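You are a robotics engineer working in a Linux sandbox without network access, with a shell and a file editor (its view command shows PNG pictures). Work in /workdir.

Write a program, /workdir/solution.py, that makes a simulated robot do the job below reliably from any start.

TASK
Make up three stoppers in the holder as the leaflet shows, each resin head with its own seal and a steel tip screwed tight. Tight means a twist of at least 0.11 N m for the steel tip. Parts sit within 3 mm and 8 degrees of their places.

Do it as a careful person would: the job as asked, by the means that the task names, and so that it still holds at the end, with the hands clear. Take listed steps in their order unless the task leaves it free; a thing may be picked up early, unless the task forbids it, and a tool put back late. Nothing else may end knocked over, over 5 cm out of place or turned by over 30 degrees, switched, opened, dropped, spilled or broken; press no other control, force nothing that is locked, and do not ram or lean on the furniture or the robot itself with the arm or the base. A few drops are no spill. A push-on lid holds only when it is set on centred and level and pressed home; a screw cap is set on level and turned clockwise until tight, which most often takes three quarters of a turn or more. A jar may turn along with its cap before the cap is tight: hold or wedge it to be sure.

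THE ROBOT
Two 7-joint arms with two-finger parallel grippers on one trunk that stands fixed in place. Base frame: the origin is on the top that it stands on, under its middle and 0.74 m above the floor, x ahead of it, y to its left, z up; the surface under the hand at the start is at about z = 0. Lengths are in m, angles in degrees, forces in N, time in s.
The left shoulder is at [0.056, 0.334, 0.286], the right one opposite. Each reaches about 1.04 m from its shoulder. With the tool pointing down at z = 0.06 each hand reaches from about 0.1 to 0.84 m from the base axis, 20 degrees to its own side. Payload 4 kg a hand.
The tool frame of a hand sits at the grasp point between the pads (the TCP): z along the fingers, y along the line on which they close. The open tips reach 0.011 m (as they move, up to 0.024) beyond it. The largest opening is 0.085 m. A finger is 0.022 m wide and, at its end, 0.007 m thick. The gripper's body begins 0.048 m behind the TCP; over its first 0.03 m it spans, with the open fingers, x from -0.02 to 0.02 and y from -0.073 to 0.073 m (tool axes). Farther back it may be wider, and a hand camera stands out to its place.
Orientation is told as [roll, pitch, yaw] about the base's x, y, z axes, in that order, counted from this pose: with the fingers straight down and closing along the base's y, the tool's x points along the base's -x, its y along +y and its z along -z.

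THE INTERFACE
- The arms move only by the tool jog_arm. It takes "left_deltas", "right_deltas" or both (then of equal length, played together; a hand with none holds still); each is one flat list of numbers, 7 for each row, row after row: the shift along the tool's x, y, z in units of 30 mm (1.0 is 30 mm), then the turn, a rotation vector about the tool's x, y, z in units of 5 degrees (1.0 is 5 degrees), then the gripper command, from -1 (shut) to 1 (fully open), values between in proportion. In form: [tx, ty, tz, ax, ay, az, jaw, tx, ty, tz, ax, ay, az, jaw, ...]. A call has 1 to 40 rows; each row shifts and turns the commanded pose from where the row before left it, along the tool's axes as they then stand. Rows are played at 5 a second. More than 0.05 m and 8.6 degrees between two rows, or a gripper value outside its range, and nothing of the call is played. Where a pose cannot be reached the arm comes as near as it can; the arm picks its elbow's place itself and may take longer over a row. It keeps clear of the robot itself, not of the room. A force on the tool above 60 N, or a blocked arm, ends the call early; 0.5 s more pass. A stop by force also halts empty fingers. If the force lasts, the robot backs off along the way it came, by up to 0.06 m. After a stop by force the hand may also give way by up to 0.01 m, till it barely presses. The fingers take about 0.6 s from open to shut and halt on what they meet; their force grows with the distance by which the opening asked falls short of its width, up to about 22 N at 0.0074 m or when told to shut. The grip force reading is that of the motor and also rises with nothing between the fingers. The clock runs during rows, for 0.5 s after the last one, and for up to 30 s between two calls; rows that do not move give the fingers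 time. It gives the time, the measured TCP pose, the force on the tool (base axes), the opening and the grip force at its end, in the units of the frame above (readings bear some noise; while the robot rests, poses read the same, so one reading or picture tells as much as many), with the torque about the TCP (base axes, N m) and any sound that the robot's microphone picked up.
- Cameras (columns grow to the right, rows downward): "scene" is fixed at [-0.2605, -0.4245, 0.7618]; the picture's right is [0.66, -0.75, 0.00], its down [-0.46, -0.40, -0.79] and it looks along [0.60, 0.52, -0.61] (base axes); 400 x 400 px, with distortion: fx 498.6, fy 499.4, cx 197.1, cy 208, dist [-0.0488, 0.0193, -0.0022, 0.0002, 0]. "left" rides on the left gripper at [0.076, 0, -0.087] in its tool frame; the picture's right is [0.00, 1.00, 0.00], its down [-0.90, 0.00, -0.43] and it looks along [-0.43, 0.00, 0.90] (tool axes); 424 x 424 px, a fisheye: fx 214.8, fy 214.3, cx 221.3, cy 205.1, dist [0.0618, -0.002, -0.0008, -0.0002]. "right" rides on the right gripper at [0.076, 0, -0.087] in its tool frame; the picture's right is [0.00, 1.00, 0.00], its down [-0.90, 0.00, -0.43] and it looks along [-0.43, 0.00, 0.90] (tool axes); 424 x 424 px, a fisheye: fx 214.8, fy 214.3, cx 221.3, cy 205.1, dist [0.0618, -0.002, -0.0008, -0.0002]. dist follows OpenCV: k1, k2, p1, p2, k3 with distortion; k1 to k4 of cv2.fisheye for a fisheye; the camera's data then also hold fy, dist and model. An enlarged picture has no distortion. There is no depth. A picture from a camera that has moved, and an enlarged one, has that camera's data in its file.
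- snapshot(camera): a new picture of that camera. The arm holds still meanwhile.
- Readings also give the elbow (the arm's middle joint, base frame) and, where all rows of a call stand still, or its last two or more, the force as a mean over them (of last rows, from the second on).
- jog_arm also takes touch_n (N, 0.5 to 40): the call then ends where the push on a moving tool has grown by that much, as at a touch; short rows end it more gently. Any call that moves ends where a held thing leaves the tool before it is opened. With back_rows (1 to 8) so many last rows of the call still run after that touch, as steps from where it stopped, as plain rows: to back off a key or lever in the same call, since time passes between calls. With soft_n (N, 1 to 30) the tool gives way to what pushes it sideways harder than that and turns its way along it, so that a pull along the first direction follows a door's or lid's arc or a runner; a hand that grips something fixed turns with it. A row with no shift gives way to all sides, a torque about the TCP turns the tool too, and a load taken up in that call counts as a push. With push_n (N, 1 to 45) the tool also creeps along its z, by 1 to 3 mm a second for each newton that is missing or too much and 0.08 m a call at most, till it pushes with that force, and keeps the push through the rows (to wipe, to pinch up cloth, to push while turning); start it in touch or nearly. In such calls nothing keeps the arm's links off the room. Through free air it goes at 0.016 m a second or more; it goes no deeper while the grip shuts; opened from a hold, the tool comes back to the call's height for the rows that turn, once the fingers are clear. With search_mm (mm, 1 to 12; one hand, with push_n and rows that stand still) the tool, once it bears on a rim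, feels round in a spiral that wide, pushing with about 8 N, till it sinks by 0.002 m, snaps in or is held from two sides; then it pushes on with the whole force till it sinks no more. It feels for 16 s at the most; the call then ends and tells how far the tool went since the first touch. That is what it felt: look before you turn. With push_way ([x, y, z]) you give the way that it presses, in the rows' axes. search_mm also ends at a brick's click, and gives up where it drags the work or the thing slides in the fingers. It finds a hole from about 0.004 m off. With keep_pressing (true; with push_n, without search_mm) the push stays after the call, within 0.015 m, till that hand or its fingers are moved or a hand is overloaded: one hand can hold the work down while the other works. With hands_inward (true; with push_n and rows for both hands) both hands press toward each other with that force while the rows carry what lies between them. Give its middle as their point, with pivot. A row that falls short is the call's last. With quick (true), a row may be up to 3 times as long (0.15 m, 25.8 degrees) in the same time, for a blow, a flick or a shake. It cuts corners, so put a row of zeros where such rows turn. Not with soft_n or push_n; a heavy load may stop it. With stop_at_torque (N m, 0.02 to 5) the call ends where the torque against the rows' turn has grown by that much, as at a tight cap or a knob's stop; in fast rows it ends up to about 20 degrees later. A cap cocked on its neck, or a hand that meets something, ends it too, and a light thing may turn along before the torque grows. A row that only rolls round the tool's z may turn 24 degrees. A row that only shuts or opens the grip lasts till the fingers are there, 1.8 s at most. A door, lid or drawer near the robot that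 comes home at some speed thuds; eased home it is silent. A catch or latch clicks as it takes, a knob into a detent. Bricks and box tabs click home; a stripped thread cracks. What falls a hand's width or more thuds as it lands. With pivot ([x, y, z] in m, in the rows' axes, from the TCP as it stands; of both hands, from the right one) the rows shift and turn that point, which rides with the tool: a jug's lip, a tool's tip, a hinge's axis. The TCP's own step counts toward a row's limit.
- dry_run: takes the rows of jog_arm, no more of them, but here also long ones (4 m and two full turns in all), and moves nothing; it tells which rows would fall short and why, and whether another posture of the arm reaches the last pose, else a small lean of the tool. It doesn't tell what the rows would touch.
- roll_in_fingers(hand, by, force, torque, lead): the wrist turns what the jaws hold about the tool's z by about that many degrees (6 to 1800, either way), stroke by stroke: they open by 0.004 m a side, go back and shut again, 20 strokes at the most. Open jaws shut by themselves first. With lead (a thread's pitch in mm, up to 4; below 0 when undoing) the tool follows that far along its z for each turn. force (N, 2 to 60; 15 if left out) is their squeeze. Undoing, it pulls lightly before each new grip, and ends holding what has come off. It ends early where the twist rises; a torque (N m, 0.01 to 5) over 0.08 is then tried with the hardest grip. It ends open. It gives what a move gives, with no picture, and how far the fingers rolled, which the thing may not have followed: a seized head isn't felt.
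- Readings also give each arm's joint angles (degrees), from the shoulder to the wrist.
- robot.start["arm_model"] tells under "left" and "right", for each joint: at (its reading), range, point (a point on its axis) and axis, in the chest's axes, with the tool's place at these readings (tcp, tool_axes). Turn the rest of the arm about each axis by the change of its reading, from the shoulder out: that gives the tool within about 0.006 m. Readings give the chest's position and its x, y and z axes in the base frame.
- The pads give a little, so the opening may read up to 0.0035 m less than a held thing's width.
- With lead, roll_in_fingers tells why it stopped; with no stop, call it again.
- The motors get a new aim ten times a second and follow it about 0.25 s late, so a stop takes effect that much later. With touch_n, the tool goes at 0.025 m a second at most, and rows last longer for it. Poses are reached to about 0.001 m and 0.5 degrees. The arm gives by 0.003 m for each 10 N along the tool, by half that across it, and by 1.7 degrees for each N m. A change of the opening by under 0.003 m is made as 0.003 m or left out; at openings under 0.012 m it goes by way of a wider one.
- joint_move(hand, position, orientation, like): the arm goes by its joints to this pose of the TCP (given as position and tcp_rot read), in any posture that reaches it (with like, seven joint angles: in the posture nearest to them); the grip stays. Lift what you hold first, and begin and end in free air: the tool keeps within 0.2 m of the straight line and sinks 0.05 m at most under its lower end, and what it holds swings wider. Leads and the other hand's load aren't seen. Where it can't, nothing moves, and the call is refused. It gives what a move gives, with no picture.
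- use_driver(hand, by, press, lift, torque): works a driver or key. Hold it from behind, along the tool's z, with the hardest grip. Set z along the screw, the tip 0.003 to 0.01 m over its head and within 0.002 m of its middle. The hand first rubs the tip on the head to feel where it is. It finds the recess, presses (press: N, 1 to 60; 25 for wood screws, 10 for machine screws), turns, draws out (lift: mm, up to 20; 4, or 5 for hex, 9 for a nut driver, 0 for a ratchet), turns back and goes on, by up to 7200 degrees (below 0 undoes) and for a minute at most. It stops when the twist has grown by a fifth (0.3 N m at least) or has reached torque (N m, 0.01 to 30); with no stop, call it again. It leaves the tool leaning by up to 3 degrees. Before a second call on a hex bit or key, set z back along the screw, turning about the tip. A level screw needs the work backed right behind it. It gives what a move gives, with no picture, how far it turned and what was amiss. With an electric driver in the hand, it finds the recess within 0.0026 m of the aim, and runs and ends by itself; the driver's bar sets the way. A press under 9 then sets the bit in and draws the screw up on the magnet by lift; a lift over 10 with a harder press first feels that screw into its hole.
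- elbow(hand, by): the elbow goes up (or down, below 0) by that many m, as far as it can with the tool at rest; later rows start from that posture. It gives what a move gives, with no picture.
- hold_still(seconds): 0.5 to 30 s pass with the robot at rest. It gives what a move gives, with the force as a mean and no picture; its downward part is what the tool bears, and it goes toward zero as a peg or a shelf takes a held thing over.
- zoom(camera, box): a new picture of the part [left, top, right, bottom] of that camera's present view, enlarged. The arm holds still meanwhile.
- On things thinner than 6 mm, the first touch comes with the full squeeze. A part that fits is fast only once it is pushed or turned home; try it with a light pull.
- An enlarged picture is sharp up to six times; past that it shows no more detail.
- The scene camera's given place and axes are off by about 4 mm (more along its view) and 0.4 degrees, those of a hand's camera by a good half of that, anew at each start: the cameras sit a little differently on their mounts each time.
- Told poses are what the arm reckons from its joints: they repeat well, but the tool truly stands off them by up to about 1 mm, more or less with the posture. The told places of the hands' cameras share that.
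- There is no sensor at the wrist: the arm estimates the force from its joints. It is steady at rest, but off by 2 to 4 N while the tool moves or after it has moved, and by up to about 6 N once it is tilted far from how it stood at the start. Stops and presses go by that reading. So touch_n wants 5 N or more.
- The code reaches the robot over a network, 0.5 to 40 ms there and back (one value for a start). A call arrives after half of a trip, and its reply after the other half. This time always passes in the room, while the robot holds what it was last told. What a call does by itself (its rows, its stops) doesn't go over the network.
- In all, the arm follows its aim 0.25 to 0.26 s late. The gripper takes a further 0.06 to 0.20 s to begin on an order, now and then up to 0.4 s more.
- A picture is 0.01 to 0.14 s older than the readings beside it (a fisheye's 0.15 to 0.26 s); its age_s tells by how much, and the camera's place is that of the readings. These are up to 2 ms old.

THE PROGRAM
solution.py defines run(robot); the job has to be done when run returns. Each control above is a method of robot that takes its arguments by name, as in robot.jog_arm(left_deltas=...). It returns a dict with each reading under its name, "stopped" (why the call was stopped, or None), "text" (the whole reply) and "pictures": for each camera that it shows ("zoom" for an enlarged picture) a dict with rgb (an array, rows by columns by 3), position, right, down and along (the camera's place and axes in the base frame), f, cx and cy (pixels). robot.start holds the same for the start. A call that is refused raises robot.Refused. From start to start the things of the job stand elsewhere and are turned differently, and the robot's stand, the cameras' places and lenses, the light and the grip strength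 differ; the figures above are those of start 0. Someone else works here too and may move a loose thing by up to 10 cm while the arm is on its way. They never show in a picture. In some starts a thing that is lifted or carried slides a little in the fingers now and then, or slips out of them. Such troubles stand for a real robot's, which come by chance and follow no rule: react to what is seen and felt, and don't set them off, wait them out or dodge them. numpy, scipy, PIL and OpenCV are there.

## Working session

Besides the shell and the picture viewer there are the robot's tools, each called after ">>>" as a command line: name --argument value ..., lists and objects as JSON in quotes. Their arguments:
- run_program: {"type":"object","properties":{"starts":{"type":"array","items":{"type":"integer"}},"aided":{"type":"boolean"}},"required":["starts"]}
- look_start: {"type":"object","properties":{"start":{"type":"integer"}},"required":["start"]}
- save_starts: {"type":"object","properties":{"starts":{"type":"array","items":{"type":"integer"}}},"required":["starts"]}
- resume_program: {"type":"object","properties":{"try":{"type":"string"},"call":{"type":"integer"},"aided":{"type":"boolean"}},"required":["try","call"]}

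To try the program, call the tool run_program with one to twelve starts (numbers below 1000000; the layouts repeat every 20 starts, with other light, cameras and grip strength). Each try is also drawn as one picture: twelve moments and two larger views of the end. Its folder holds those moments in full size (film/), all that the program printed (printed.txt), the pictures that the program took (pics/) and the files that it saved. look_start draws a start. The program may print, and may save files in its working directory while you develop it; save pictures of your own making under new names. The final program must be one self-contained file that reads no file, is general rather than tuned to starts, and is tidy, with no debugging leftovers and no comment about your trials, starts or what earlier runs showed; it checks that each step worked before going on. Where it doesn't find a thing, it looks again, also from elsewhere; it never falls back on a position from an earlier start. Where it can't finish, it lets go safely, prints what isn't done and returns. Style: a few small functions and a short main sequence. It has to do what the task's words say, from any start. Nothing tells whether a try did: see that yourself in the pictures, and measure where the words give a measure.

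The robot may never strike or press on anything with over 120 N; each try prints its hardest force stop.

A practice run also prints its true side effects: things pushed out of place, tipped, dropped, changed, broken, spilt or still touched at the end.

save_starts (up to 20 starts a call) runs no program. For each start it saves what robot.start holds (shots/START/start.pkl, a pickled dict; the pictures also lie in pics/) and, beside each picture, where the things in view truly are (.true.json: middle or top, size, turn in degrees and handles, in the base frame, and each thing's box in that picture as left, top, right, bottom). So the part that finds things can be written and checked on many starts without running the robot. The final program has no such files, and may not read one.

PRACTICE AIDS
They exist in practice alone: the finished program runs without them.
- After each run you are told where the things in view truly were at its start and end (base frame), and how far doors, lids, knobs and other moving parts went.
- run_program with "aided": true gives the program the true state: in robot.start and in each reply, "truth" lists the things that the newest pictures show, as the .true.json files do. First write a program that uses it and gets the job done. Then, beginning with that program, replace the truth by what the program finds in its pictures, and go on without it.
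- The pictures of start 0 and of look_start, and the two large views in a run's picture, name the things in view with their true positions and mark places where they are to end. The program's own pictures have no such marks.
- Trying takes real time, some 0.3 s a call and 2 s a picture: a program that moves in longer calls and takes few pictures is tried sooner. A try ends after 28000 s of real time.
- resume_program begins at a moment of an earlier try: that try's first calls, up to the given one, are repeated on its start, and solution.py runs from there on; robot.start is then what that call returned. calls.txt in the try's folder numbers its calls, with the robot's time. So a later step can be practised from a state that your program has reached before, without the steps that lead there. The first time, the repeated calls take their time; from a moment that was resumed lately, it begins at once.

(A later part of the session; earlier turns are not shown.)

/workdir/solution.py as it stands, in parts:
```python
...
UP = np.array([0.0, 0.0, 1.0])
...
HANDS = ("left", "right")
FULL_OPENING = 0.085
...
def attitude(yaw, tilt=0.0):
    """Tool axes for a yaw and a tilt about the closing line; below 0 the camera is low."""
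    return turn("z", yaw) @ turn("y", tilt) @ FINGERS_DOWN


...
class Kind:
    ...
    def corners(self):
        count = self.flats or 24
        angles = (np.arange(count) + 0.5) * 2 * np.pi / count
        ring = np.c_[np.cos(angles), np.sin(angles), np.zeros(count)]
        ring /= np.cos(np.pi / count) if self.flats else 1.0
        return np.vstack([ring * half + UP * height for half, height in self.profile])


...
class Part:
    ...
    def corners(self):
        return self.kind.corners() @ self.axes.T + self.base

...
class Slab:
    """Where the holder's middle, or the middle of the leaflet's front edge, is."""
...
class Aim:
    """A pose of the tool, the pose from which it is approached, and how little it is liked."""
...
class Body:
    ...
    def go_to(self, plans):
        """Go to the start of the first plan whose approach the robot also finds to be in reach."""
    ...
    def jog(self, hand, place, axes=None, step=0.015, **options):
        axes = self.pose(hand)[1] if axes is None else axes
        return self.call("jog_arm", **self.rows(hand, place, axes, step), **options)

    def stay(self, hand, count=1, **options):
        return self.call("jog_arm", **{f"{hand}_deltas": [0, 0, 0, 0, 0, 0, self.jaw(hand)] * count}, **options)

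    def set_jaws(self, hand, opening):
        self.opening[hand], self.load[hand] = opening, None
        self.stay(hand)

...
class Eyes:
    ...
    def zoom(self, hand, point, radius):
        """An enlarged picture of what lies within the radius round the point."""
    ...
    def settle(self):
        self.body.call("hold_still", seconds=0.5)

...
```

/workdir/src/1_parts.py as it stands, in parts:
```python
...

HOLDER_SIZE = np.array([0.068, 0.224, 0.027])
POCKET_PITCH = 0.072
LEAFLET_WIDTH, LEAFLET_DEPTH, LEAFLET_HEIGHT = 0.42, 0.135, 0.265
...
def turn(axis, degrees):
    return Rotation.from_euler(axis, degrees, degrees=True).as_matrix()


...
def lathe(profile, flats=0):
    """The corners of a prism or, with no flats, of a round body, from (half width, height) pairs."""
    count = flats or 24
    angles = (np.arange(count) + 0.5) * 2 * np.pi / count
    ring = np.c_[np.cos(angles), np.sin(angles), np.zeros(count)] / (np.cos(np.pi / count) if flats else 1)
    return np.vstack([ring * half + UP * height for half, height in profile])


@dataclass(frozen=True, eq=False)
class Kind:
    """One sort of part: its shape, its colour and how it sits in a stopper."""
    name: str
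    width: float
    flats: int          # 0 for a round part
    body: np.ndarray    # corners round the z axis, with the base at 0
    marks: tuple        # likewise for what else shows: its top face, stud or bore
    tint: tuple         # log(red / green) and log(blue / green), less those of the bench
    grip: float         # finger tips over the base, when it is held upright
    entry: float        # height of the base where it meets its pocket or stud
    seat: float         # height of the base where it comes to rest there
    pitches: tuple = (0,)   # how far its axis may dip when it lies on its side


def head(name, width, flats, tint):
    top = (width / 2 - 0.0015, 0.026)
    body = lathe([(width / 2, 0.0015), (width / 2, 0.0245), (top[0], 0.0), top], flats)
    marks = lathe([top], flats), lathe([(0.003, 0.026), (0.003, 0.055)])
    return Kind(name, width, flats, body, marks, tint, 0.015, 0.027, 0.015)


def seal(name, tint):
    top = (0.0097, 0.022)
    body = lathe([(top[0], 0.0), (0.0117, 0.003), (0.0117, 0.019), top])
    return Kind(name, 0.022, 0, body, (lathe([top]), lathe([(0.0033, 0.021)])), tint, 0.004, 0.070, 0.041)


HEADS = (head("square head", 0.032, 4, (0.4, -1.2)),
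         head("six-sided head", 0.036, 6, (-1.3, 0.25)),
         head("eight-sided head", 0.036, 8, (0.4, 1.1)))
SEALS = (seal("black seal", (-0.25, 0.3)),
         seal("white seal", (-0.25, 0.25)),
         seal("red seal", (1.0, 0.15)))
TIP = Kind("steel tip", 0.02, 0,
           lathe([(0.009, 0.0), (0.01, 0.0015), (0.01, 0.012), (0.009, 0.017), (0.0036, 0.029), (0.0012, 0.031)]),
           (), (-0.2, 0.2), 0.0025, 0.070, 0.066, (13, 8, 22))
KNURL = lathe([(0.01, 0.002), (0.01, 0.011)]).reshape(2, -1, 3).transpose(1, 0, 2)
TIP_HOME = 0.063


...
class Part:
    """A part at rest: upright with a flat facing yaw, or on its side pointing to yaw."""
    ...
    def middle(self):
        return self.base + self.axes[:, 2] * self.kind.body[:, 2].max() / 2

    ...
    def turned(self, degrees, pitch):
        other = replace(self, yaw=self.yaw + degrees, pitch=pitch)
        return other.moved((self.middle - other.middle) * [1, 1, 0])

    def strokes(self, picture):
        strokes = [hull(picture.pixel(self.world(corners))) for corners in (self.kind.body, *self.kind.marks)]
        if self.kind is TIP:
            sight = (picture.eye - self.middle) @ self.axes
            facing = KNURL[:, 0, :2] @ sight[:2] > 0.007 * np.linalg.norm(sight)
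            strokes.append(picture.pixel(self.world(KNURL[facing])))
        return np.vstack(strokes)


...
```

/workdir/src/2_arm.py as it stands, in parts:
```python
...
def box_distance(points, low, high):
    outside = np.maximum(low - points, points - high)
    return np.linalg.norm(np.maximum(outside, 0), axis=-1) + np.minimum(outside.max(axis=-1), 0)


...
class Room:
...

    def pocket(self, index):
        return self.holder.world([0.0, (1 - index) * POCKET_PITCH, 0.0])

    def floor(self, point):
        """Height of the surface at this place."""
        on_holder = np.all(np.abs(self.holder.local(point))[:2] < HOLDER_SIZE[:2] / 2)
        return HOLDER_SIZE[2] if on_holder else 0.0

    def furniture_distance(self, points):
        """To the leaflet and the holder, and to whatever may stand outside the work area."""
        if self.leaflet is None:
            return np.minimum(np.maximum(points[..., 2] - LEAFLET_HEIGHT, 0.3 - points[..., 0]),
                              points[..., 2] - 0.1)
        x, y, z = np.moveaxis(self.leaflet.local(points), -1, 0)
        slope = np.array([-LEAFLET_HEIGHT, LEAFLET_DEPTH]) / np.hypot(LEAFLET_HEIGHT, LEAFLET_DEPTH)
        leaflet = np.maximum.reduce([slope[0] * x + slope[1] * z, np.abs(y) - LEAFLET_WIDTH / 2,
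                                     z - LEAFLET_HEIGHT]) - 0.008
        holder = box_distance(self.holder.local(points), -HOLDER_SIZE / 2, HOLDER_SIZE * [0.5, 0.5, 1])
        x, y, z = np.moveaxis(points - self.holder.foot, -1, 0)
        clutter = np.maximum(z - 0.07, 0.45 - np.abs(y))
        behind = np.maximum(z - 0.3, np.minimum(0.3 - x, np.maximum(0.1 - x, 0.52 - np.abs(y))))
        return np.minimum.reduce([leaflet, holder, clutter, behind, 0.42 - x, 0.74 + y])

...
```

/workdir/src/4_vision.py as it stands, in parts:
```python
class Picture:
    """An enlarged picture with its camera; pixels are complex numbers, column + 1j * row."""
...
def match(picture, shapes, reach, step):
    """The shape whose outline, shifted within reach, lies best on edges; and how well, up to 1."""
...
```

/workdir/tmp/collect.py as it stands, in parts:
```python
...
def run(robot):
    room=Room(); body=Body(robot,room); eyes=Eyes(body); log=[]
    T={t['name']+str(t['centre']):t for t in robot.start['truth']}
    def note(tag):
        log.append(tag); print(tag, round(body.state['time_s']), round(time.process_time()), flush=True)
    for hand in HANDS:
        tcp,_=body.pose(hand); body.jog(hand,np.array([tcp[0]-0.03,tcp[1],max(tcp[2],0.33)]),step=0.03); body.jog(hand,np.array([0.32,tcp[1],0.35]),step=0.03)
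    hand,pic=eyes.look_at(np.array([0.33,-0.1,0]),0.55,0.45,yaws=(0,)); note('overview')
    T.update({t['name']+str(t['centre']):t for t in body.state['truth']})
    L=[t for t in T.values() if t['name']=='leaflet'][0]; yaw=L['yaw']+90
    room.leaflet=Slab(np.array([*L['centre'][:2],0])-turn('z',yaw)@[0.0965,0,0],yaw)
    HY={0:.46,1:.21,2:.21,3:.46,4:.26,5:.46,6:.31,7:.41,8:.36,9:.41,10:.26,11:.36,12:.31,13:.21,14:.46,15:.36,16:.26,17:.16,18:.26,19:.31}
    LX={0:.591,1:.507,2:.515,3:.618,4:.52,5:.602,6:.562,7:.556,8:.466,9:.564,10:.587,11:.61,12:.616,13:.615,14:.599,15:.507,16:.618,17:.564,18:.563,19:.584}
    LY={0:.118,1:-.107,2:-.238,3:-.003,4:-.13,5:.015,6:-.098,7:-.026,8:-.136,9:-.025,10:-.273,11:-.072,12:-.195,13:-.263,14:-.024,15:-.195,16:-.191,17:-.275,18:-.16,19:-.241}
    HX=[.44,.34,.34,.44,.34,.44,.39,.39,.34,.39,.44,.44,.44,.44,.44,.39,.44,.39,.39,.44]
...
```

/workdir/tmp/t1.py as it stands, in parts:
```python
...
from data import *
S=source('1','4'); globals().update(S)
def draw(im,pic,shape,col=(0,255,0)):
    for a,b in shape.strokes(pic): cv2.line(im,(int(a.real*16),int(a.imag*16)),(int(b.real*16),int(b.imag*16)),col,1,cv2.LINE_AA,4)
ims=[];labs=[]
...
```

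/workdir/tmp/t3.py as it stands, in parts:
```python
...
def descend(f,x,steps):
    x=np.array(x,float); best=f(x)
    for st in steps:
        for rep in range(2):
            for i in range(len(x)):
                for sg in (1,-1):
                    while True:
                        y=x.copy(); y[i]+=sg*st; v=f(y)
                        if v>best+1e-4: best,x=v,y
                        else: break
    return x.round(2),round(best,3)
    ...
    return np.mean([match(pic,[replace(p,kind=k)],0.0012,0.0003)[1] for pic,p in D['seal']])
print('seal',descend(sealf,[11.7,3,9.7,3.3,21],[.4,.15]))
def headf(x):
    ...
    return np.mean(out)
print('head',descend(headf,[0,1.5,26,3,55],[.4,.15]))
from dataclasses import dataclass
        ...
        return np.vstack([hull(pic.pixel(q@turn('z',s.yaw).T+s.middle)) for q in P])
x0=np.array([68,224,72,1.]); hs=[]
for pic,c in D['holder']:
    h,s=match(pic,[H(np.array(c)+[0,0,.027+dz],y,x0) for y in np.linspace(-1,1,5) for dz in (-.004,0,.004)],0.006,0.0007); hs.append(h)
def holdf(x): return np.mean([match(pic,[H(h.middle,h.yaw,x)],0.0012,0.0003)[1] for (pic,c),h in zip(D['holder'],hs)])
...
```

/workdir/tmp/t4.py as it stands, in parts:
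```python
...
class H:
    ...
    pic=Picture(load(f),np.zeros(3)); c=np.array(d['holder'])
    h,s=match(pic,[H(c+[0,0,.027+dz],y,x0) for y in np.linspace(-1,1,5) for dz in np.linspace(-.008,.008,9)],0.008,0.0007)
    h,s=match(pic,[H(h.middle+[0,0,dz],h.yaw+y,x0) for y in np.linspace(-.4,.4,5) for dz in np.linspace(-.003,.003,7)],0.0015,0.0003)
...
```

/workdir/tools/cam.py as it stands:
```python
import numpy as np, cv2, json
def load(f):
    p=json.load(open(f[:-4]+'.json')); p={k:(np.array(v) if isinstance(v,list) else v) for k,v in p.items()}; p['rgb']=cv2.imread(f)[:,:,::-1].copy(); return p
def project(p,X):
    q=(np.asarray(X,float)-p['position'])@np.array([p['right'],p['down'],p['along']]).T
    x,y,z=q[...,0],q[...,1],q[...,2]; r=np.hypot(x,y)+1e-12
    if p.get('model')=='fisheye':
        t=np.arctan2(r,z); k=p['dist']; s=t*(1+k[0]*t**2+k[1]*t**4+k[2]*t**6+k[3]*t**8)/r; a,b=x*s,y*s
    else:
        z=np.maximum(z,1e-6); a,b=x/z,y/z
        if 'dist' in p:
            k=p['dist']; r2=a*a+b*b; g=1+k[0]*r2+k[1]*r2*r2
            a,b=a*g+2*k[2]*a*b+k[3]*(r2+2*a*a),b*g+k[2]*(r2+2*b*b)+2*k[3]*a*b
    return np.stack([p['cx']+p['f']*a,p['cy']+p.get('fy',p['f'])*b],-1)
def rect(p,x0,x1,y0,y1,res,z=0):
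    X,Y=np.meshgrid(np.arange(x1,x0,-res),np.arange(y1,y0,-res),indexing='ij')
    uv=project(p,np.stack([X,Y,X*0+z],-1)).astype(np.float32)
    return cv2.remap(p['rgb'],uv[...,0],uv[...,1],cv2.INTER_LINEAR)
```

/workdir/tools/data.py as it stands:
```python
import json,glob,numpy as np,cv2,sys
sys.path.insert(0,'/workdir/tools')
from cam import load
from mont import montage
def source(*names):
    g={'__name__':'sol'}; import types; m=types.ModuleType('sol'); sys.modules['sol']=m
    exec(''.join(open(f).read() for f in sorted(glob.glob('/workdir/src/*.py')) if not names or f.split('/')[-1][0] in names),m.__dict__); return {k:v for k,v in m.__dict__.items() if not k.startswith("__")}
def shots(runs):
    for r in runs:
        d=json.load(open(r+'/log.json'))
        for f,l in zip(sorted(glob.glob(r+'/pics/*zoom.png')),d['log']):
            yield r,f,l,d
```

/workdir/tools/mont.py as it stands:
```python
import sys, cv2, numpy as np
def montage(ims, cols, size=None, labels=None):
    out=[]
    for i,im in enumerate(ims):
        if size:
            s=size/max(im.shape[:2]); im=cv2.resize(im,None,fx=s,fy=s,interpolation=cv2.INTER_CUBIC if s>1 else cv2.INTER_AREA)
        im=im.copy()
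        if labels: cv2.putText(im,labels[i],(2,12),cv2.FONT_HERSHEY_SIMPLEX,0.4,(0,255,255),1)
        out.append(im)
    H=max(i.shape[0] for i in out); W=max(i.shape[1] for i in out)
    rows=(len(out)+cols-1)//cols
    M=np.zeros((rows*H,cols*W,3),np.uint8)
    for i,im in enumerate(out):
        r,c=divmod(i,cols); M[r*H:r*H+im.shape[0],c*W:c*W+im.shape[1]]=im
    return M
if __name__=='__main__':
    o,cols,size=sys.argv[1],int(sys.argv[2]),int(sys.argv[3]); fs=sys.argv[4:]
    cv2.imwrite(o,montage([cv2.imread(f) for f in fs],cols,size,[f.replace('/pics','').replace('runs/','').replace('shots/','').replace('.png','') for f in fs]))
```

View /workdir/tmp/a.png

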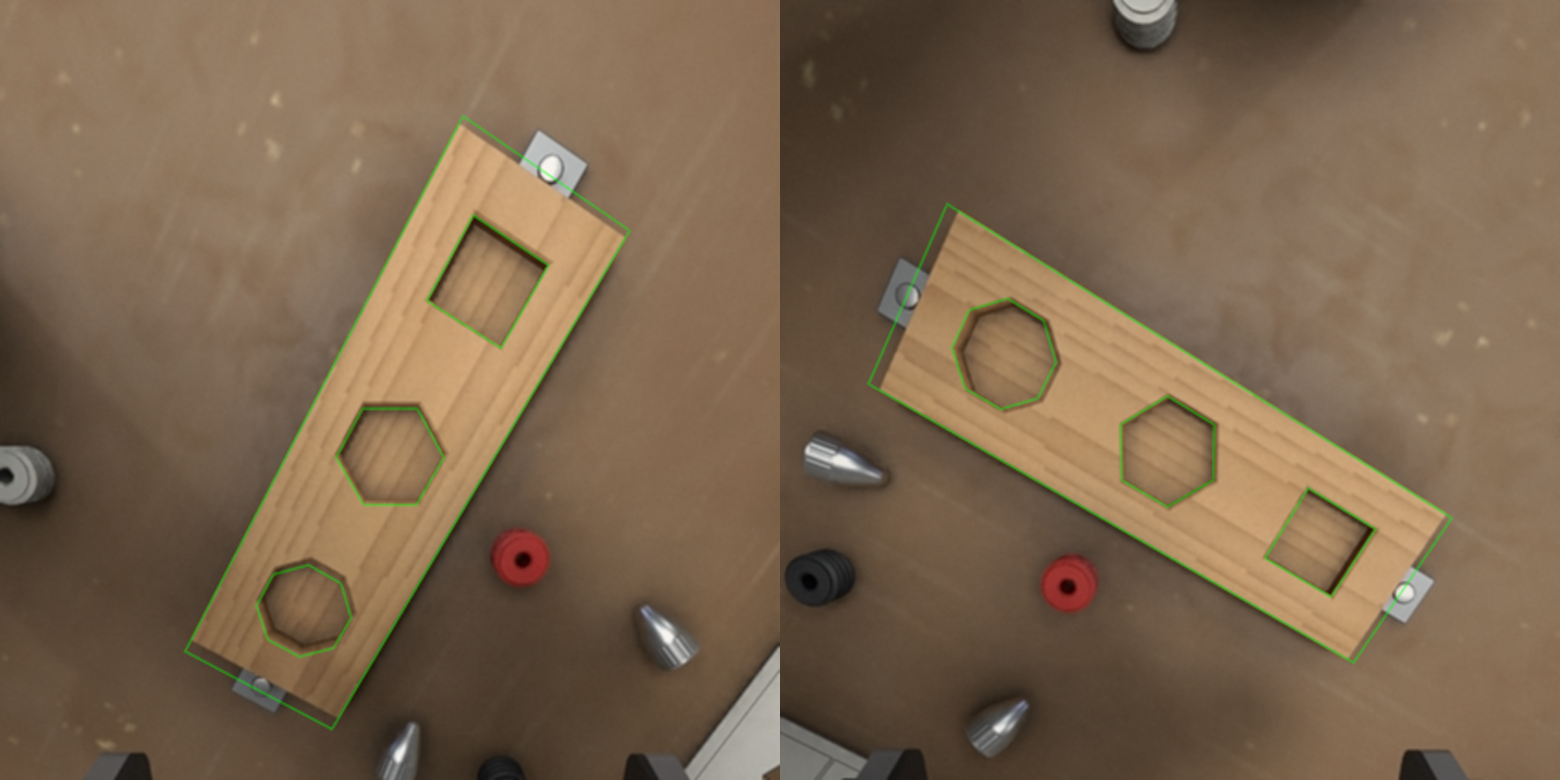

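```bash
cd /workdir; python3 - <<'EOF'
s=open('tmp/t3.py').read()
s=s.replace("print('seal',","#print('seal',").replace("print('head',","#print('head',").replace('[68,224,72,1.]','[70,212,71,.7]').replace("for dz in (-.004,0,.004)],0.006","for dz in np.linspace(-.008,.008,9)],0.008").replace('range(2):\n    x0','range(3):\n    x0').replace('[1,.3]','[1,.3,.1]')
open('tmp/t3.py','w').write(s)
EOF
python3 tmp/t3.py
```

```text
holder [ 69.8 213.4  69.2   0.4] 0.777
holder [ 69.8 213.3  69.2   0.4] 0.809
holder [ 69.8 213.3  69.2   0.4] 0.809
[-3.8 -2.6 36. ] 0.0 [-4.1  0.5 -9.2]
[ 0.5 -4.2 37. ] -0.2 [ -4.    1.1 -10. ]
[-2.4 -1.  33. ] 0.0 [-2.1  0.1 -6.2]
[ 0.5 -2.4 33. ] 0.0 [-2.3  0.9 -6. ]
[-1.8  0.1 34. ] 0.2 [-0.8  0.3 -7.2]
[-0.9 -2.4 34. ] 0.2 [-1.6 -0.  -7.3]
[ 0.8 -1.4 29. ] -0.2 [ 0.   2.1 -1.5]
[-0.1  0.3 29. ] 0.0 [ 0.3  0.6 -1.9]
[-3.4  1.4 31. ] 0.1 [-0.5 -1.4 -5.2]
[-2.1 -0.1 32. ] 0.2 [ 1.  -0.5 -5.3]
[ 0.9 -2.  29. ] 0.0 [-0.3  2.6 -1.3]
[ 3.1  1.7 30. ] 0.0 [-0.1  4.2 -2. ]
```

```bash
cd /workdir; python3 - <<'EOF'
s=open('tmp/collect.py').read()
a=s.index('    for hand in HANDS:\n        for yaws')
s=s[:a]+'''    for t in T.values():
        if any(w in t['name'] for w in('resin','seal','steel')): room.others.append(np.array(t['centre']))
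    c=room.holder.foot+0.027*UP
    for hand in HANDS:
        for yaw in range(0,360,45):
            for tilt,dist in ((40,0.27),(10,0.3)) if yaw%90==0 else ((-20,0.25),):
                axes=attitude(yaw,tilt); place=c-dist*axes@eyes.SIGHT-axes@eyes.mount[hand][0]
                plans=body.plans([Aim(place,axes,np.zeros(3))],FULL_OPENING,(hand,))
                if plans:
                    try: body.go_to(plans)
                    except Failed as e: continue
                    eyes.settle(); eyes.zoom(hand,c,0.135); log.append(f'holder {hand} {yaw} {tilt}')
    room.holder=Slab(room.holder.foot,0.0)
    for name,d in (('top',[0.0,0.036,0.027]),('floor',[0,0,0.015]),('bench',[0.0,0.18,0])):
        p=room.holder.foot+d
        plan=body.go_to(body.plans([Aim(p+UP*0.055,attitude(y),UP*0.05) for y in (0,180)],0.02,('right',)))
        body.set_jaws('right',0.0); body.stay('right',3); body.jog('right',plan.aim.place-UP*0.018,plan.aim.axes)
        r=body.jog('right',p+UP*0.008,plan.aim.axes,0.001,touch_n=5); print(name,r['right_position'],r['right_force'],r['stopped'])
        body.jog('right',p+UP*0.11)
    json.dump({'log':log,'truth':list(T.values()),'holder':room.holder.foot.tolist()},open('log.json','w'))
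'''
open('tmp/collect2.py','w').write(s)
EOF
cat src/[1-5]*.py tmp/collect2.py > solution.py
```

```text
(no output)
```

>>> run_program --starts '[9]' --aided true

```text
start 9: the program crashed; ended at 185 s after 109 calls; force stops 0; side effects: none; picture: runs/012_start9/film.png
truly, at the start (base frame, m): square resin head middle [0.29, 0.176, 0.028], turned 62.0 degrees; ribbed seal middle [0.351, -0.159, 0.011], turned 70.0 degrees; six-sided resin head middle [0.401, 0.191, 0.028], turned -178.0 degrees; ribbed seal middle [0.168, 0.091, 0.011], turned 132.0 degrees; eight-sided resin head middle [0.147, -0.126, 0.028], turned -87.0 degrees; ribbed seal middle [0.238, -0.341, 0.011], turned 159.0 degrees; steel tip middle [0.409, -0.002, 0.009], turned -32.0 degrees; steel tip middle [0.379, -0.286, 0.009], turned -18.0 degrees; steel tip middle [0.398, -0.223, 0.009], turned 175.0 degrees; leaflet middle [0.564, -0.025, 0.133], turned -90.0 degrees; pouring funnel middle [0.39, 0.41, 0.027], turned 90.0 degrees; funnel block middle [0.39, 0.41, 0.01], turned -90.0 degrees; thumb nut middle [0.285, 0.37, 0.008], turned 90.0 degrees; lid middle [0.615, -0.505, 0.173], turned -115.0 degrees; thumb nut middle [0.215, 0.37, 0.008], turned 90.0 degrees; ball stopper pattern middle [0.295, 0.445, 0.022], turned -90.0 degrees
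truly, at the end (base frame, m): square resin head middle [0.29, 0.176, 0.028], turned 62.0 degrees; ribbed seal middle [0.351, -0.159, 0.011], turned 70.0 degrees; six-sided resin head middle [0.401, 0.191, 0.028], turned -178.0 degrees; ribbed seal middle [0.168, 0.091, 0.011], turned 132.0 degrees; eight-sided resin head middle [0.147, -0.126, 0.028], turned -87.0 degrees; ribbed seal middle [0.238, -0.341, 0.011], turned 159.0 degrees; steel tip middle [0.409, -0.002, 0.009], turned -32.0 degrees; steel tip middle [0.379, -0.286, 0.009], turned -18.0 degrees; steel tip middle [0.398, -0.223, 0.009], turned 175.0 degrees; leaflet middle [0.564, -0.025, 0.133], turned -90.0 degrees; faceted stopper pattern middle [0.215, 0.525, 0.023], turned -90.0 degrees; pointed stopper pattern middle [0.215, 0.445, 0.025], turned -90.0 degrees; thumb nut middle [0.285, 0.37, 0.008], turned 90.0 degrees; thumb nut middle [0.215, 0.37, 0.008], turned 90.0 degrees; drum stopper pattern middle [0.295, 0.525, 0.02], turned -90.0 degrees
overview 22 1
top [0.2704, 0.0123, 0.0499] [-1.5, 2.3, 2.2] stopped in row 16 (right hand): the force on the tool changed by as much as was asked; the commanded pose now lies on the row's line, as far along as the tool got
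floor [0.2697, -0.0248, 0.0389] [-1.4, 1.4, -0.1] stopped in row 17 (right hand): the force on the tool changed by as much as was asked; the commanded pose now lies on the row's line, as far along as the tool got
Traceback (most recent call last):
  File "solution.py", line 672, in run
    plan=body.go_to(body.plans([Aim(p+UP*0.055,attitude(y),UP*0.05) for y in (0,180)],0.02,('right',)))
  File "solution.py", line 456, in go_to
    raise Failed("no posture reaches the place")
<run_path>.Failed: no posture reaches the place
```

```bash
cd /workdir; cat > tmp/t5.py <<'EOF'
import sys,time; sys.path.insert(0,'tools'); sys.path.insert(0,'tmp')
from t1 import *
exec(open('tmp/t4.py').read().split('x0=')[0].split('from t1 import *')[1])
x0=np.array([69.8,213.3,69.2,0.4]); c=np.array([0.27,-0.025,0]); out=[]
for f in sorted(glob.glob('runs/012_start9/pics/*zoom.png'))[1:]:
    pic=Picture(load(f),np.zeros(3)); ray=(pic.eye-c-[0,0,.027]); ray/=np.linalg.norm(ray)
    h,s=match(pic,[H(c+[0,0,.027]+dz*ray,y,x0) for y in np.linspace(-1,1,5) for dz in np.linspace(-.008,.016,9)],0.008,0.0007)
    h,s=match(pic,[H(h.middle+dz*ray,h.yaw+y,x0) for y in np.linspace(-.4,.4,5) for dz in np.linspace(-.003,.003,13)],0.001,0.0002)
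    out.append((pic,h,s)); print(f[-12:-9],((h.middle-c)*1000).round(1),round(h.yaw,2),((h.middle-c-[0,0,.027])@pic.axes.T*1000).round(1),round(s,2),ray.round(2))
from scipy.optimize import least_squares
for split in range(5,len(out)-4):
    def res(v):
        r=[]
        for i,(pic,h,s) in enumerate(out):
            d=v[4:7] if i<split else v[7:10]
            r.append((pic.eye+d@pic.axes+(h.middle-pic.eye)*v[3]-v[:3])*1000)
        return np.r_[np.concatenate(r),(v[2]-0.0268)*3000]
    o=least_squares(res,[*c[:2],.027,1,0,0,0,0,0,0]); print(split,np.sqrt(np.mean(o.fun**2)).round(2),(o.x*1000).round(1),(x0*o.x[3]).round(1))
EOF
python3 tmp/t5.py
```

```text
029 [-1.7  2.  37. ] -0.3 [  1.9   1.  -10.1] 0.84 [0. 0. 1.]
034 [-4.8 -3.9 33.5] -0.3 [ 0.6  0.3 -8.9] 0.72 [-0.35 -0.36  0.87]
037 [-0.8 -1.5 36.5] -0.3 [ 0.8  1.1 -9.5] 0.84 [ 0. -0.  1.]
042 [ 4.7 -5.  33. ] -0.4 [ 0.2 -0.5 -9.1] 0.77 [ 0.36 -0.35  0.86]
047 [ 2.4 -0.3 37.5] -0.3 [  0.2   0.5 -10.8] 0.82 [0. 0. 1.]
051 [ 7.1  6.4 35.6] -0.1 [  0.5  -0.5 -12.8] 0.61 [0.36 0.36 0.86]
056 [ 1.9  2.8 37. ] -0.3 [  1.9  -0.  -10.4] 0.82 [0. 0. 1.]
061 [-4.   6.5 33. ] -0.4 [ 1.7 -0.9 -9.5] 0.73 [-0.36  0.36  0.86]
078 [ 0.5  1.2 32.5] 0.0 [ 1.2  1.9 -5.2] 0.86 [-0.  0.  1.]
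082 [-2.7 -0.5 30. ] 0.2 [ 1.5  0.6 -3.7] 0.74 [-0.35 -0.35  0.87]
091 [-2.2  2.9 30.5] 0.0 [ 2.2  2.  -4.1] 0.8 [-0.    0.5   0.87]
094 [-2.1 -0.  32. ] 0.0 [ 2.1  1.3 -4.8] 0.84 [-0. -0.  1.]
102 [-0.  -2.9 29.6] 0.0 [ 2.   0.4 -3.2] 0.79 [ 0.35 -0.36  0.86]
105 [-1.3 -2.4 32. ] 0.0 [ 2.4  2.6 -4.5] 0.86 [ 0.   -0.01  1.  ]
110 [ 2.3 -0.2 31.3] 0.2 [ 1.8  2.1 -4.1] 0.76 [0.35 0.35 0.87]
114 [ 1.4 -1.1 32.5] 0.2 [ 1.4  2.5 -5. ] 0.85 [0. 0. 1.]
118 [-1.   2.6 31.3] 0.2 [ 1.1  1.3 -4.8] 0.72 [-0.35  0.35  0.87]
5 1.53 [ 2.699e+02 -2.440e+01  2.660e+01  9.984e+02 -7.000e-01 -5.000e-01
  1.060e+01 -1.700e+00 -1.500e+00  6.700e+00] [ 69.7 213.   69.1   0.4]
6 1.22 [ 2.6980e+02 -2.4500e+01  2.6600e+01  1.0106e+03 -7.0000e-01  4.0000e-01
  7.9000e+00 -1.7000e+00 -7.0000e-01  2.9000e+00] [ 70.5 215.6  69.9   0.4]
7 0.99 [ 2.6980e+02 -2.4600e+01  2.6600e+01  1.0002e+03 -9.0000e-01 -4.0000e-01
  1.0600e+01 -1.7000e+00 -1.5000e+00  5.1000e+00] [ 69.8 213.4  69.2   0.4]
8 0.69 [ 2.7010e+02 -2.4800e+01  2.6600e+01  1.0146e+03 -1.0000e+00  8.0000e-01
  6.7000e+00 -1.8000e+00 -7.0000e-01  9.0000e-01] [ 70.8 216.4  70.2   0.4]
9 0.97 [ 2.7020e+02 -2.4700e+01  2.6600e+01  1.0003e+03 -1.0000e+00 -5.0000e-01
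  9.9000e+00 -1.9000e+00 -1.7000e+00  4.5000e+00] [ 69.8 213.4  69.2   0.4]
10 1.19 [ 2.7040e+02 -2.4500e+01  2.6700e+01  1.0099e+03 -1.0000e+00  3.0000e-01
  6.8000e+00 -2.0000e+00 -1.2000e+00  2.0000e+00] [ 70.5 215.4  69.9   0.4]
11 1.38 [ 2.7030e+02 -2.4500e+01  2.6500e+01  1.0104e+03 -1.2000e+00  2.0000e-01
  6.3000e+00 -1.9000e+00 -1.3000e+00  2.0000e+00] [ 70.5 215.5  69.9   0.4]
12 1.46 [ 2.7030e+02 -2.4400e+01  2.6500e+01  1.0002e+03 -1.2000e+00 -6.0000e-01
  8.7000e+00 -1.9000e+00 -2.3000e+00  4.6000e+00] [ 69.8 213.3  69.2   0.4]
```

```bash
cd /workdir
python3 - <<'EOF'
s=open('src/1_parts.py').read()
s=s.replace('HOLDER_SIZE = np.array([0.068, 0.224, 0.027])\nPOCKET_PITCH = 0.072','HOLDER_SIZE = np.array([0.0706, 0.216, 0.0267])\nPOCKET_PITCH = 0.07')
s=s.replace('''    top = (width / 2 - 0.0015, 0.026)
    body = lathe([(width / 2, 0.0015), (width / 2, 0.0245), (top[0], 0.0), top], flats)
    marks = lathe([top], flats), lathe([(0.003, 0.026), (0.003, 0.055)])''','''    half = width / 2 - 0.0002
    top = (half - 0.0016, 0.026)
    body = lathe([(top[0], 0.0), (half, 0.0016), (half, 0.0244), top], flats)
    marks = lathe([top], flats), lathe([(0.0029, 0.026), (0.0029, 0.0545)])''')
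s=s.replace('''    top = (0.0097, 0.022)
    body = lathe([(top[0], 0.0), (0.0117, 0.003), (0.0117, 0.019), top])''','''    top = (0.0095, 0.022)
    body = lathe([(top[0], 0.0), (0.0116, 0.0035), (0.0116, 0.0185), top])''')
s=s.replace('[hull(picture.pixel(self.world(corners))) for','[picture.outline(self.world(corners)) for').replace('strokes.append(picture.pixel(self.world(KNURL[facing])))','strokes.append(self.world(KNURL[facing]))')
a=s.index('@dataclass(frozen=True, eq=False)\nclass Slab')
s=s[:a]+'''@dataclass(frozen=True, eq=False)
class Furniture:
    """A large thing on the bench, with axes of its own."""
    foot: np.ndarray
    yaw: float

    def local(self, points):
        return (points - self.foot) @ turn("z", self.yaw)

    def world(self, points):
        return np.asarray(points) @ turn("z", self.yaw).T + self.foot

    def moved(self, shift, degrees=0.0):
        return replace(self, foot=self.foot + shift, yaw=self.yaw + degrees)


class Holder(Furniture):
    """The foot is under its middle; the square pocket lies toward its y."""

    def pocket(self, index):
        return self.world([0.0, (1 - index) * POCKET_PITCH, 0.0])

    def strokes(self, picture):
        top = HOLDER_SIZE * [[0.5, 0.5, 1], [0.5, -0.5, 1], [-0.5, -0.5, 1], [-0.5, 0.5, 1]]
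        rims = [self.world(lathe([(kind.width / 2 + 0.0005, HOLDER_SIZE[2])], kind.flats))
                + self.pocket(index) - self.foot for index, kind in enumerate(HEADS)]
        return np.vstack([picture.outline(corners) for corners in (self.world(top), *rims)])

    def distance(self, points):
        return box_distance(self.local(points), -HOLDER_SIZE / 2, HOLDER_SIZE * [0.5, 0.5, 1])


class Leaflet(Furniture):
    """The foot is the middle of its front edge; it leans back along its x."""

    def strokes(self, picture):
        side, rise = np.array([0, LEAFLET_WIDTH / 2, 0]), np.array([LEAFLET_DEPTH, 0, LEAFLET_HEIGHT]) / 2
        return self.world([[side + rise, side], [side, -side], [-side, rise - side]])

    def distance(self, points):
        x, y, z = np.moveaxis(self.local(points), -1, 0)
        front = (LEAFLET_DEPTH * z - LEAFLET_HEIGHT * x) / np.hypot(LEAFLET_HEIGHT, LEAFLET_DEPTH)
        return np.maximum.reduce([front, np.abs(y) - LEAFLET_WIDTH / 2, z - LEAFLET_HEIGHT])


'''
open('src/1_parts.py','w').write(s)
s=open('src/2_arm.py').read()
a=s.index('    def pocket(self, index)'); b=s.index('    def floor(self')
s=s[:a]+s[b:]
a=s.index('        x, y, z = np.moveaxis(self.leaflet.local'); b=s.index('        x, y, z = np.moveaxis(points - self.holder.foot')
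s=s[:a]+s[b:]
s=s.replace('np.minimum.reduce([leaflet, holder, clutter, behind, 0.42 - x, 0.74 + y])','''np.minimum.reduce([self.leaflet.distance(points) - 0.008, self.holder.distance(points),
                                  clutter, behind, 0.42 - x, 0.74 + y])''')
open('src/2_arm.py','w').write(s)
EOF
cat > src/4_vision.py <<'EOF'
class Picture:
    """An enlarged picture with its camera; pixels are complex numbers, column + 1j * row."""

    def __init__(self, data, offset):
        self.axes = np.array([data["right"], data["down"], data["along"]])
        self.eye = data["position"] + offset @ self.axes
        self.f, self.centre = data["f"], complex(data["cx"], data["cy"])
        red, green, blue = cv2.split(np.log(np.float32(data["rgb"]) + 8))
        self.colour = cv2.merge([(red + green + blue) / 3, red - green, blue - green])
        self.fields = {}

    def pixel(self, points, shifts=None):
        """Where the points show; with shifts, one row of pixels for each shift."""
        seen = (points - self.eye) @ self.axes.T
        across, depth = seen[..., 0] + 1j * seen[..., 1], seen[..., 2]
        if shifts is not None:
            x, y, z = (shifts @ self.axes.T).T[..., None]
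            across, depth = across + (x + 1j * y), depth + z
        return self.centre + across * (self.f / np.maximum(depth, 1e-3))

    def point(self, pixel, height):
        """Where the pixel's line of sight is at this height."""
        slope = (pixel - self.centre) / self.f
        ray = np.array([slope.real, slope.imag, 1.0]) @ self.axes
        return self.eye + ray * (height - self.eye[2]) / ray[2]

    def scale(self, point):
        """Pixels to the metre at this point."""
        return self.f / ((point - self.eye) @ self.axes[2])

    def shows(self, points, border=0):
        pixels, (rows, columns) = self.pixel(points), self.colour.shape[:2]
        return np.minimum.reduce([pixels.real, pixels.imag, columns - pixels.real, rows - pixels.imag]) > border

    def outline(self, corners):
        """The strokes, as pairs of corners, that bound a convex body in this picture."""
        pixels = self.pixel(corners)
        ends = corners[cv2.convexHull(np.float32(np.c_[pixels.real, pixels.imag]), returnPoints=False).ravel()]
        return np.stack([ends, np.roll(ends, -1, axis=0)], 1)

    def edges(self, blur):
        """Twice the direction of the edge at each pixel, with a size near 1 on a clear edge."""
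        if blur not in self.fields:
            smooth = cv2.GaussianBlur(self.colour, (0, 0), blur)
            along = cv2.Sobel(smooth, -1, 0, 1) - 1j * cv2.Sobel(smooth, -1, 1, 0)
            along /= np.median(np.abs(along), axis=(0, 1)) + 1e-4
            energy = (np.abs(along) ** 2).sum(axis=2)
            crest = cv2.dilate(energy, np.ones((2 * blur + 1,) * 2))
            self.fields[blur] = np.pad(((along ** 2).sum(axis=2) / (crest + 20))[1:-1, 1:-1], 1)
        return self.fields[blur]


def sample(image, pixels):
    """The image at the nearest pixels; outside it, at its border."""
    rows, columns = (np.clip(x + 0.5, 0, size - 1).astype(int)
                     for x, size in zip((pixels.imag, pixels.real), image.shape))
    return image[rows, columns]


def spread(picture, strokes, count):
    """Points on the strokes, evenly spaced in the picture, and the strokes' directions there."""
    lines = np.diff(picture.pixel(strokes))[:, 0]
    ends = np.cumsum(np.abs(lines))
    way = (np.arange(count) + 0.5) * ends[-1] / count
    which = np.searchsorted(ends, way)
    (first, last), lengths = strokes[which].transpose(1, 0, 2), np.abs(lines[which])
    return last + (first - last) * ((ends[which] - way) / lengths)[:, None], lines[which] / lengths


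def grid(reach, step):
    """Level shifts on a square grid."""
    line = np.arange(-round(reach / step), round(reach / step) + 1) * step
    return np.stack(np.meshgrid(line, line, 0.0), -1).reshape(-1, 3)


def match(picture, shapes, reach, step):
    """The shape whose outline, shifted within reach, lies best on edges; and how well, up to 1."""
    edges = picture.edges(max(1, round(0.7 * step * picture.scale(shapes[0].foot))))
    shifts, found = grid(reach, step), []
    for shape in shapes:
        points, directions = spread(picture, shape.strokes(picture), 120)
        scores = (sample(edges, picture.pixel(points, shifts)) @ directions.conj() ** 2).real / len(points)
        found.append((shape.moved(shifts[scores.argmax()]), scores.max()))
    return max(found, key=lambda pair: pair[1])


def poses(kind, middle, lying):
    """The ways in which a part may rest with its middle over this point of a surface."""
    if lying:
        return [Part(kind, middle).turned(yaw, kind.pitches[0]) for yaw in range(0, 360, 12)]
    return [Part(kind, middle, yaw) for yaw in np.arange(0, 360 / kind.flats, 8)] if kind.flats else [Part(kind, middle)]


def refine(picture, part):
    for span, reach, step in ((8, 0.002, 0.0005), (3, 0.001, 0.00033)):
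        turns = np.linspace(-span, span, 7) if part.lying or part.kind.flats else [0]
        pitches = part.kind.pitches if part.lying else [None]
        part, score = match(picture, [part.turned(t, pitch) for t in turns for pitch in pitches], reach, step)
    return part, score
EOF
python3 - <<'EOF'
s=open('/workdir/tmp/t1.py').read()
s=s.replace("for a,b in shape.strokes(pic):","for a,b in pic.pixel(shape.strokes(pic)):").replace("source('1','4')","source('1','2','4')")
open('/workdir/tmp/t1.py','w').write(s)
EOF
cat > tmp/t6.py <<'EOF'
import sys,time; sys.path.insert(0,'tools'); sys.path.insert(0,'tmp')
from t1 import *
ims=[]
for f in ['runs/011_start1/pics/015_zoom.png','runs/011_start8/pics/015_zoom.png','runs/011_start17/pics/016_zoom.png',sorted(glob.glob('runs/012_start9/pics/*zoom.png'))[0]]:
    pic=Picture(load(f),np.zeros(3)); t0=time.process_time()
    h,s=match(pic,[Holder(np.array([0.28,y,0]),yaw) for y in (-0.27,0.03) for yaw in range(-88,90,4)],0.15,0.005)
    h,s2=match(pic,[h.moved(0,t) for t in np.linspace(-3,3,7)],0.008,0.002); t1=time.process_time()
    L,l=match(pic,[Leaflet(h.foot+[0.22,0,0],yaw) for yaw in range(-30,31,2)],0.2,0.005)
    L,l2=match(pic,[L.moved(0,t) for t in np.linspace(-2,2,9)],0.01,0.002)
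    print(h,round(s,2),round(s2,2),(L.world([0.0965,0,0])).round(3),L.yaw,round(l,2),round(l2,2),round(t1-t0,1),round(time.process_time()-t1,1))
    im=cv2.imread(f); draw(im,pic,h); draw(im,pic,L,(0,0,255)); ims.append(im)
cv2.imwrite('tmp/a.png',montage(ims,4,380))
np.set_printoptions(precision=2,suppress=True,linewidth=200)
for r,f,l,d in shots(['runs/011_start1','runs/011_start8','runs/011_start17']):
    if not l.startswith(('far','near')): continue
    pic=Picture(load(f),np.zeros(3)); c=pic.point(212+212j,0.013); c[2]=0
    kind=TIP if 'tip' in l else SEALS[0] if 'seal' in l else HEADS[0] if 'squ' in l else HEADS[1] if 'six' in l else HEADS[2]
    p,s=match(pic,poses(kind,c,kind is TIP),0.012,0.001); p,s2=refine(pic,p)
    pts,_=spread(pic,pic.outline(p.world(kind.body)),40); px=pic.pixel(pts); m=px.mean()
    bench=np.median(sample(pic.colour,m+(px-m)*np.array([[1.5],[1.8],[2.1]])).reshape(-1,3),0)
    ins=sample(pic.colour,m+(px-m)*np.array([[.5],[.6],[.7],[.8],[.9],[.95]])).reshape(-1,3)-bench
    ch=np.hypot(ins[:,1]+.17,ins[:,2]-.2); top=ins[ch>=np.quantile(ch,.75)]
    print(kind.name[:4],r[-2:],f[-12:-9],'%.2f'%s2,bench,np.median(ins,0),np.median(top,0))
EOF
python3 tmp/t6.py > tmp/o.txt; head -4 tmp/o.txt; tail -n +5 tmp/o.txt | sort | tr -s ' '
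```

```text
Holder(foot=array([ 0.215, -0.232,  0.   ]), yaw=np.float64(-1.0)) 0.57 0.57 [ 0.504 -0.112  0.   ] -3.0 0.66 0.87 1.8 1.2
Holder(foot=array([ 0.22 , -0.077,  0.   ]), yaw=np.float64(0.0)) 0.65 0.67 [ 0.466 -0.138  0.   ] 12.5 0.77 0.86 1.3 0.9
Holder(foot=array([ 0.268, -0.273,  0.   ]), yaw=np.float64(0.0)) 0.47 0.64 [ 0.562 -0.273  0.   ] 0.0 0.89 0.89 1.6 0.9
Holder(foot=array([ 0.27 , -0.023,  0.   ]), yaw=np.float64(0.0)) 0.7 0.72 [ 0.564 -0.023  0.   ] 0.0 0.66 0.92 1.4 1.0
blac 17 056 0.80 [ 4.43 0.19 -0.22] [-0.52 -0.19 0.22] [-0.68 -0.19 0.24]
blac 17 057 0.84 [ 4.59 0.17 -0.17] [0.01 0.71 0.11] [-0.41 0.99 0.07]
blac 17 063 0.73 [ 4.15 0.19 -0.23] [ 0.79 -0.19 0.18] [ 0.77 -0.19 0.17]
blac 17 095 0.71 [ 4.62 0.18 -0.19] [-0. 0.72 0.13] [-0.3 0.91 0.09]
blac 17 098 0.59 [ 4.29 0.19 -0.22] [ 0.84 -0.18 0.18] [ 0.6 -0.16 0.15]
blac 17 102 0.60 [ 4.5 0.18 -0.21] [-0.43 -0.18 0.21] [-0.74 -0.18 0.22]
blac t1 047 0.76 [ 4.37 0.17 -0.16] [-0.63 -0.17 0.22] [-1.28 -0.12 0.19]
blac t1 048 0.82 [ 3.86 0.16 -0.13] [-0.11 0.78 0.13] [-0.42 0.94 0.08]
blac t1 053 0.74 [ 4.38 0.16 -0.13] [-0.82 -0.16 0.18] [-1.63 -0.1 0.13]
blac t1 058 0.70 [ 4.65 0.16 -0.15] [ 0.73 -0.18 0.16] [ 0.51 -0.16 0.14]
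blac t1 094 0.61 [ 4.6 0.17 -0.16] [ 0.74 -0.18 0.16] [ 0.67 -0.18 0.16]
blac t1 101 0.68 [ 4.38 0.16 -0.14] [-0.36 -0.18 0.2 ] [-0.66 -0.2 0.18]
blac t1 106 0.69 [ 3.82 0.19 -0.17] [-0.27 0.91 0.13] [-0.4 0.99 0.13]
blac t8 069 0.76 [ 4.41 0.21 -0.14] [-0.59 -0.18 0.21] [-0.93 -0.11 0.16]
blac t8 070 0.70 [ 4.37 0.2 -0.12] [ 0.71 -0.17 0.14] [ 0.42 -0.16 0.13]
blac t8 118 0.82 [ 4.56 0.18 -0.1 ] [-0.02 0.69 0.11] [-0.39 1.02 0.08]
blac t8 121 0.64 [ 4.77 0.19 -0.12] [ 0.7 -0.16 0.13] [ 0.64 -0.16 0.12]
blac t8 128 0.81 [ 4.7 0.2 -0.13] [-0.31 -0.17 0.19] [-0.7 -0.19 0.18]
eigh 17 076 0.70 [ 4.79 0.17 -0.19] [0.07 0.08 0.52] [-0.32 0.31 0.78]
eigh 17 083 0.56 [ 4.69 0.18 -0.2 ] [-0.2 0.3 0.83] [-0.29 0.41 0.95]
eigh t1 070 0.76 [ 4.61 0.17 -0.15] [-0.07 0.18 0.69] [-0.26 0.33 0.85]
eigh t1 087 0.68 [ 4.6 0.16 -0.14] [0.13 0.09 0.57] [-0.26 0.33 0.83]
eigh t8 080 0.78 [ 4.44 0.2 -0.11] [ 0.72 -0.11 0.23] [-0.31 0.25 0.74]
eigh t8 092 0.51 [ 4.37 0.2 -0.11] [0.01 0.14 0.62] [-0.33 0.41 0.9 ]
six- 17 070 0.63 [ 4.64 0.19 -0.22] [-0.14 -1.39 0.2 ] [-0.14 -1.43 0.2 ]
six- 17 075 0.68 [ 4.84 0.16 -0.18] [ 0.12 -0.55 0.17] [-0.27 -1.1 0.16]
six- 17 079 0.55 [ 4.74 0.17 -0.19] [-0.07 -1.07 0.17] [-0.21 -1.25 0.17]
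six- t1 074 0.68 [ 4.6 0.16 -0.15] [-0.02 -0.92 0.18] [-0.19 -1.17 0.18]
six- t1 080 0.71 [ 4.58 0.17 -0.15] [-0.11 -1.15 0.18] [-0.22 -1.33 0.19]
six- t8 079 0.66 [ 4.41 0.2 -0.11] [ 0.33 -0.46 0.16] [-0.19 -0.98 0.16]
six- t8 095 0.53 [ 4.36 0.19 -0.12] [-0.13 -1.02 0.17] [-0.31 -1.44 0.17]
squa 17 069 0.74 [ 4.72 0.18 -0.2 ] [ 0.29 0.2 -0.17] [-0.23 0.36 -0.7 ]
squa 17 086 0.69 [ 4.7 0.17 -0.19] [ 0.03 0.31 -0.42] [-0.25 0.41 -0.97]
squa t1 069 0.69 [ 4.64 0.18 -0.16] [-0.14 0.4 -0.98] [-0.18 0.41 -1.05]
squa t1 084 0.76 [ 4.64 0.17 -0.15] [ 0.03 0.36 -0.57] [-0.21 0.4 -0.98]
squa t8 078 0.59 [ 4.28 0.22 -0.15] [-0.19 0.41 -1.06] [-0.25 0.42 -1.17]
squa t8 085 0.79 [ 4.43 0.2 -0.12] [0.56 0.07 0.02] [-0.27 0.4 -0.69]
squa t8 088 0.62 [ 4.41 0.21 -0.13] [-0.03 0.39 -0.74] [-0.28 0.43 -1.06]
stee 17 051 0.70 [ 4.67 0.17 -0.19] [-0.24 -0.09 0.1 ] [-0.48 0.03 -0.06]
stee 17 058 0.63 [ 4.44 0.18 -0.21] [ 0.01 -0.13 0.16] [-0.32 0.01 -0.01]
stee 17 059 0.63 [ 4.61 0.19 -0.21] [-0.18 -0.1 0.13] [-0.35 0.01 -0.03]
stee 17 091 0.58 [ 4.57 0.18 -0.21] [-0.2 -0.06 0.1 ] [-0.33 0.03 -0.06]
stee 17 105 0.59 [ 4.4 0.18 -0.21] [-0.09 -0.1 0.14] [-0.45 0.03 -0.04]
stee 17 108 0.51 [ 4.49 0.17 -0.19] [-0.22 -0.1 0.1 ] [-0.38 0.04 -0.07]
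stee t1 054 0.58 [ 4.26 0.16 -0.15] [-0.23 -0.07 0.07] [-0.46 0.05 -0.09]
stee t1 059 0.70 [ 4.5 0.16 -0.15] [-0.27 -0.05 0.08] [-0.34 0.03 -0.07]
stee t1 064 0.65 [ 4.63 0.15 -0.13] [-0.36 -0.03 0.04] [-0.4 0.05 -0.09]
stee t1 091 0.78 [ 4.7 0.15 -0.13] [-0.33 -0.02 0.02] [-0.37 0.05 -0.09]
stee t1 098 0.62 [ 4.57 0.16 -0.15] [-0.25 -0.07 0.09] [-0.4 0.04 -0.07]
stee t1 110 0.61 [ 4.32 0.17 -0.15] [-0.17 -0.07 0.09] [-0.43 0.04 -0.08]
stee t8 065 0.52 [ 4.44 0.21 -0.13] [-0.32 -0.04 0.04] [-1.08 0.05 -0.1 ]
stee t8 071 0.58 [ 4.46 0.18 -0.09] [-0.35 -0.08 0.08] [-0.44 0.05 -0.07]
stee t8 072 0.62 [ 4.38 0.19 -0.11] [-0.36 -0.04 0.02] [-0.39 0.05 -0.09]
stee t8 073 0.41 [ 4.11 0.23 -0.18] [-0.18 -0.06 0.1 ] [-0.23 0.01 -0.02]
stee t8 101 0.54 [ 4.34 0.19 -0.11] [-0.35 -0.03 0.02] [-0.38 0.05 -0.09]
stee t8 104 0.63 [ 4.29 0.17 -0.09] [-0.29 -0.05 0.05] [-0.39 0.06 -0.1 ]
stee t8 125 0.57 [ 4.51 0.21 -0.15] [-0.28 -0.09 0.09] [-0.38 0.04 -0.08]
```

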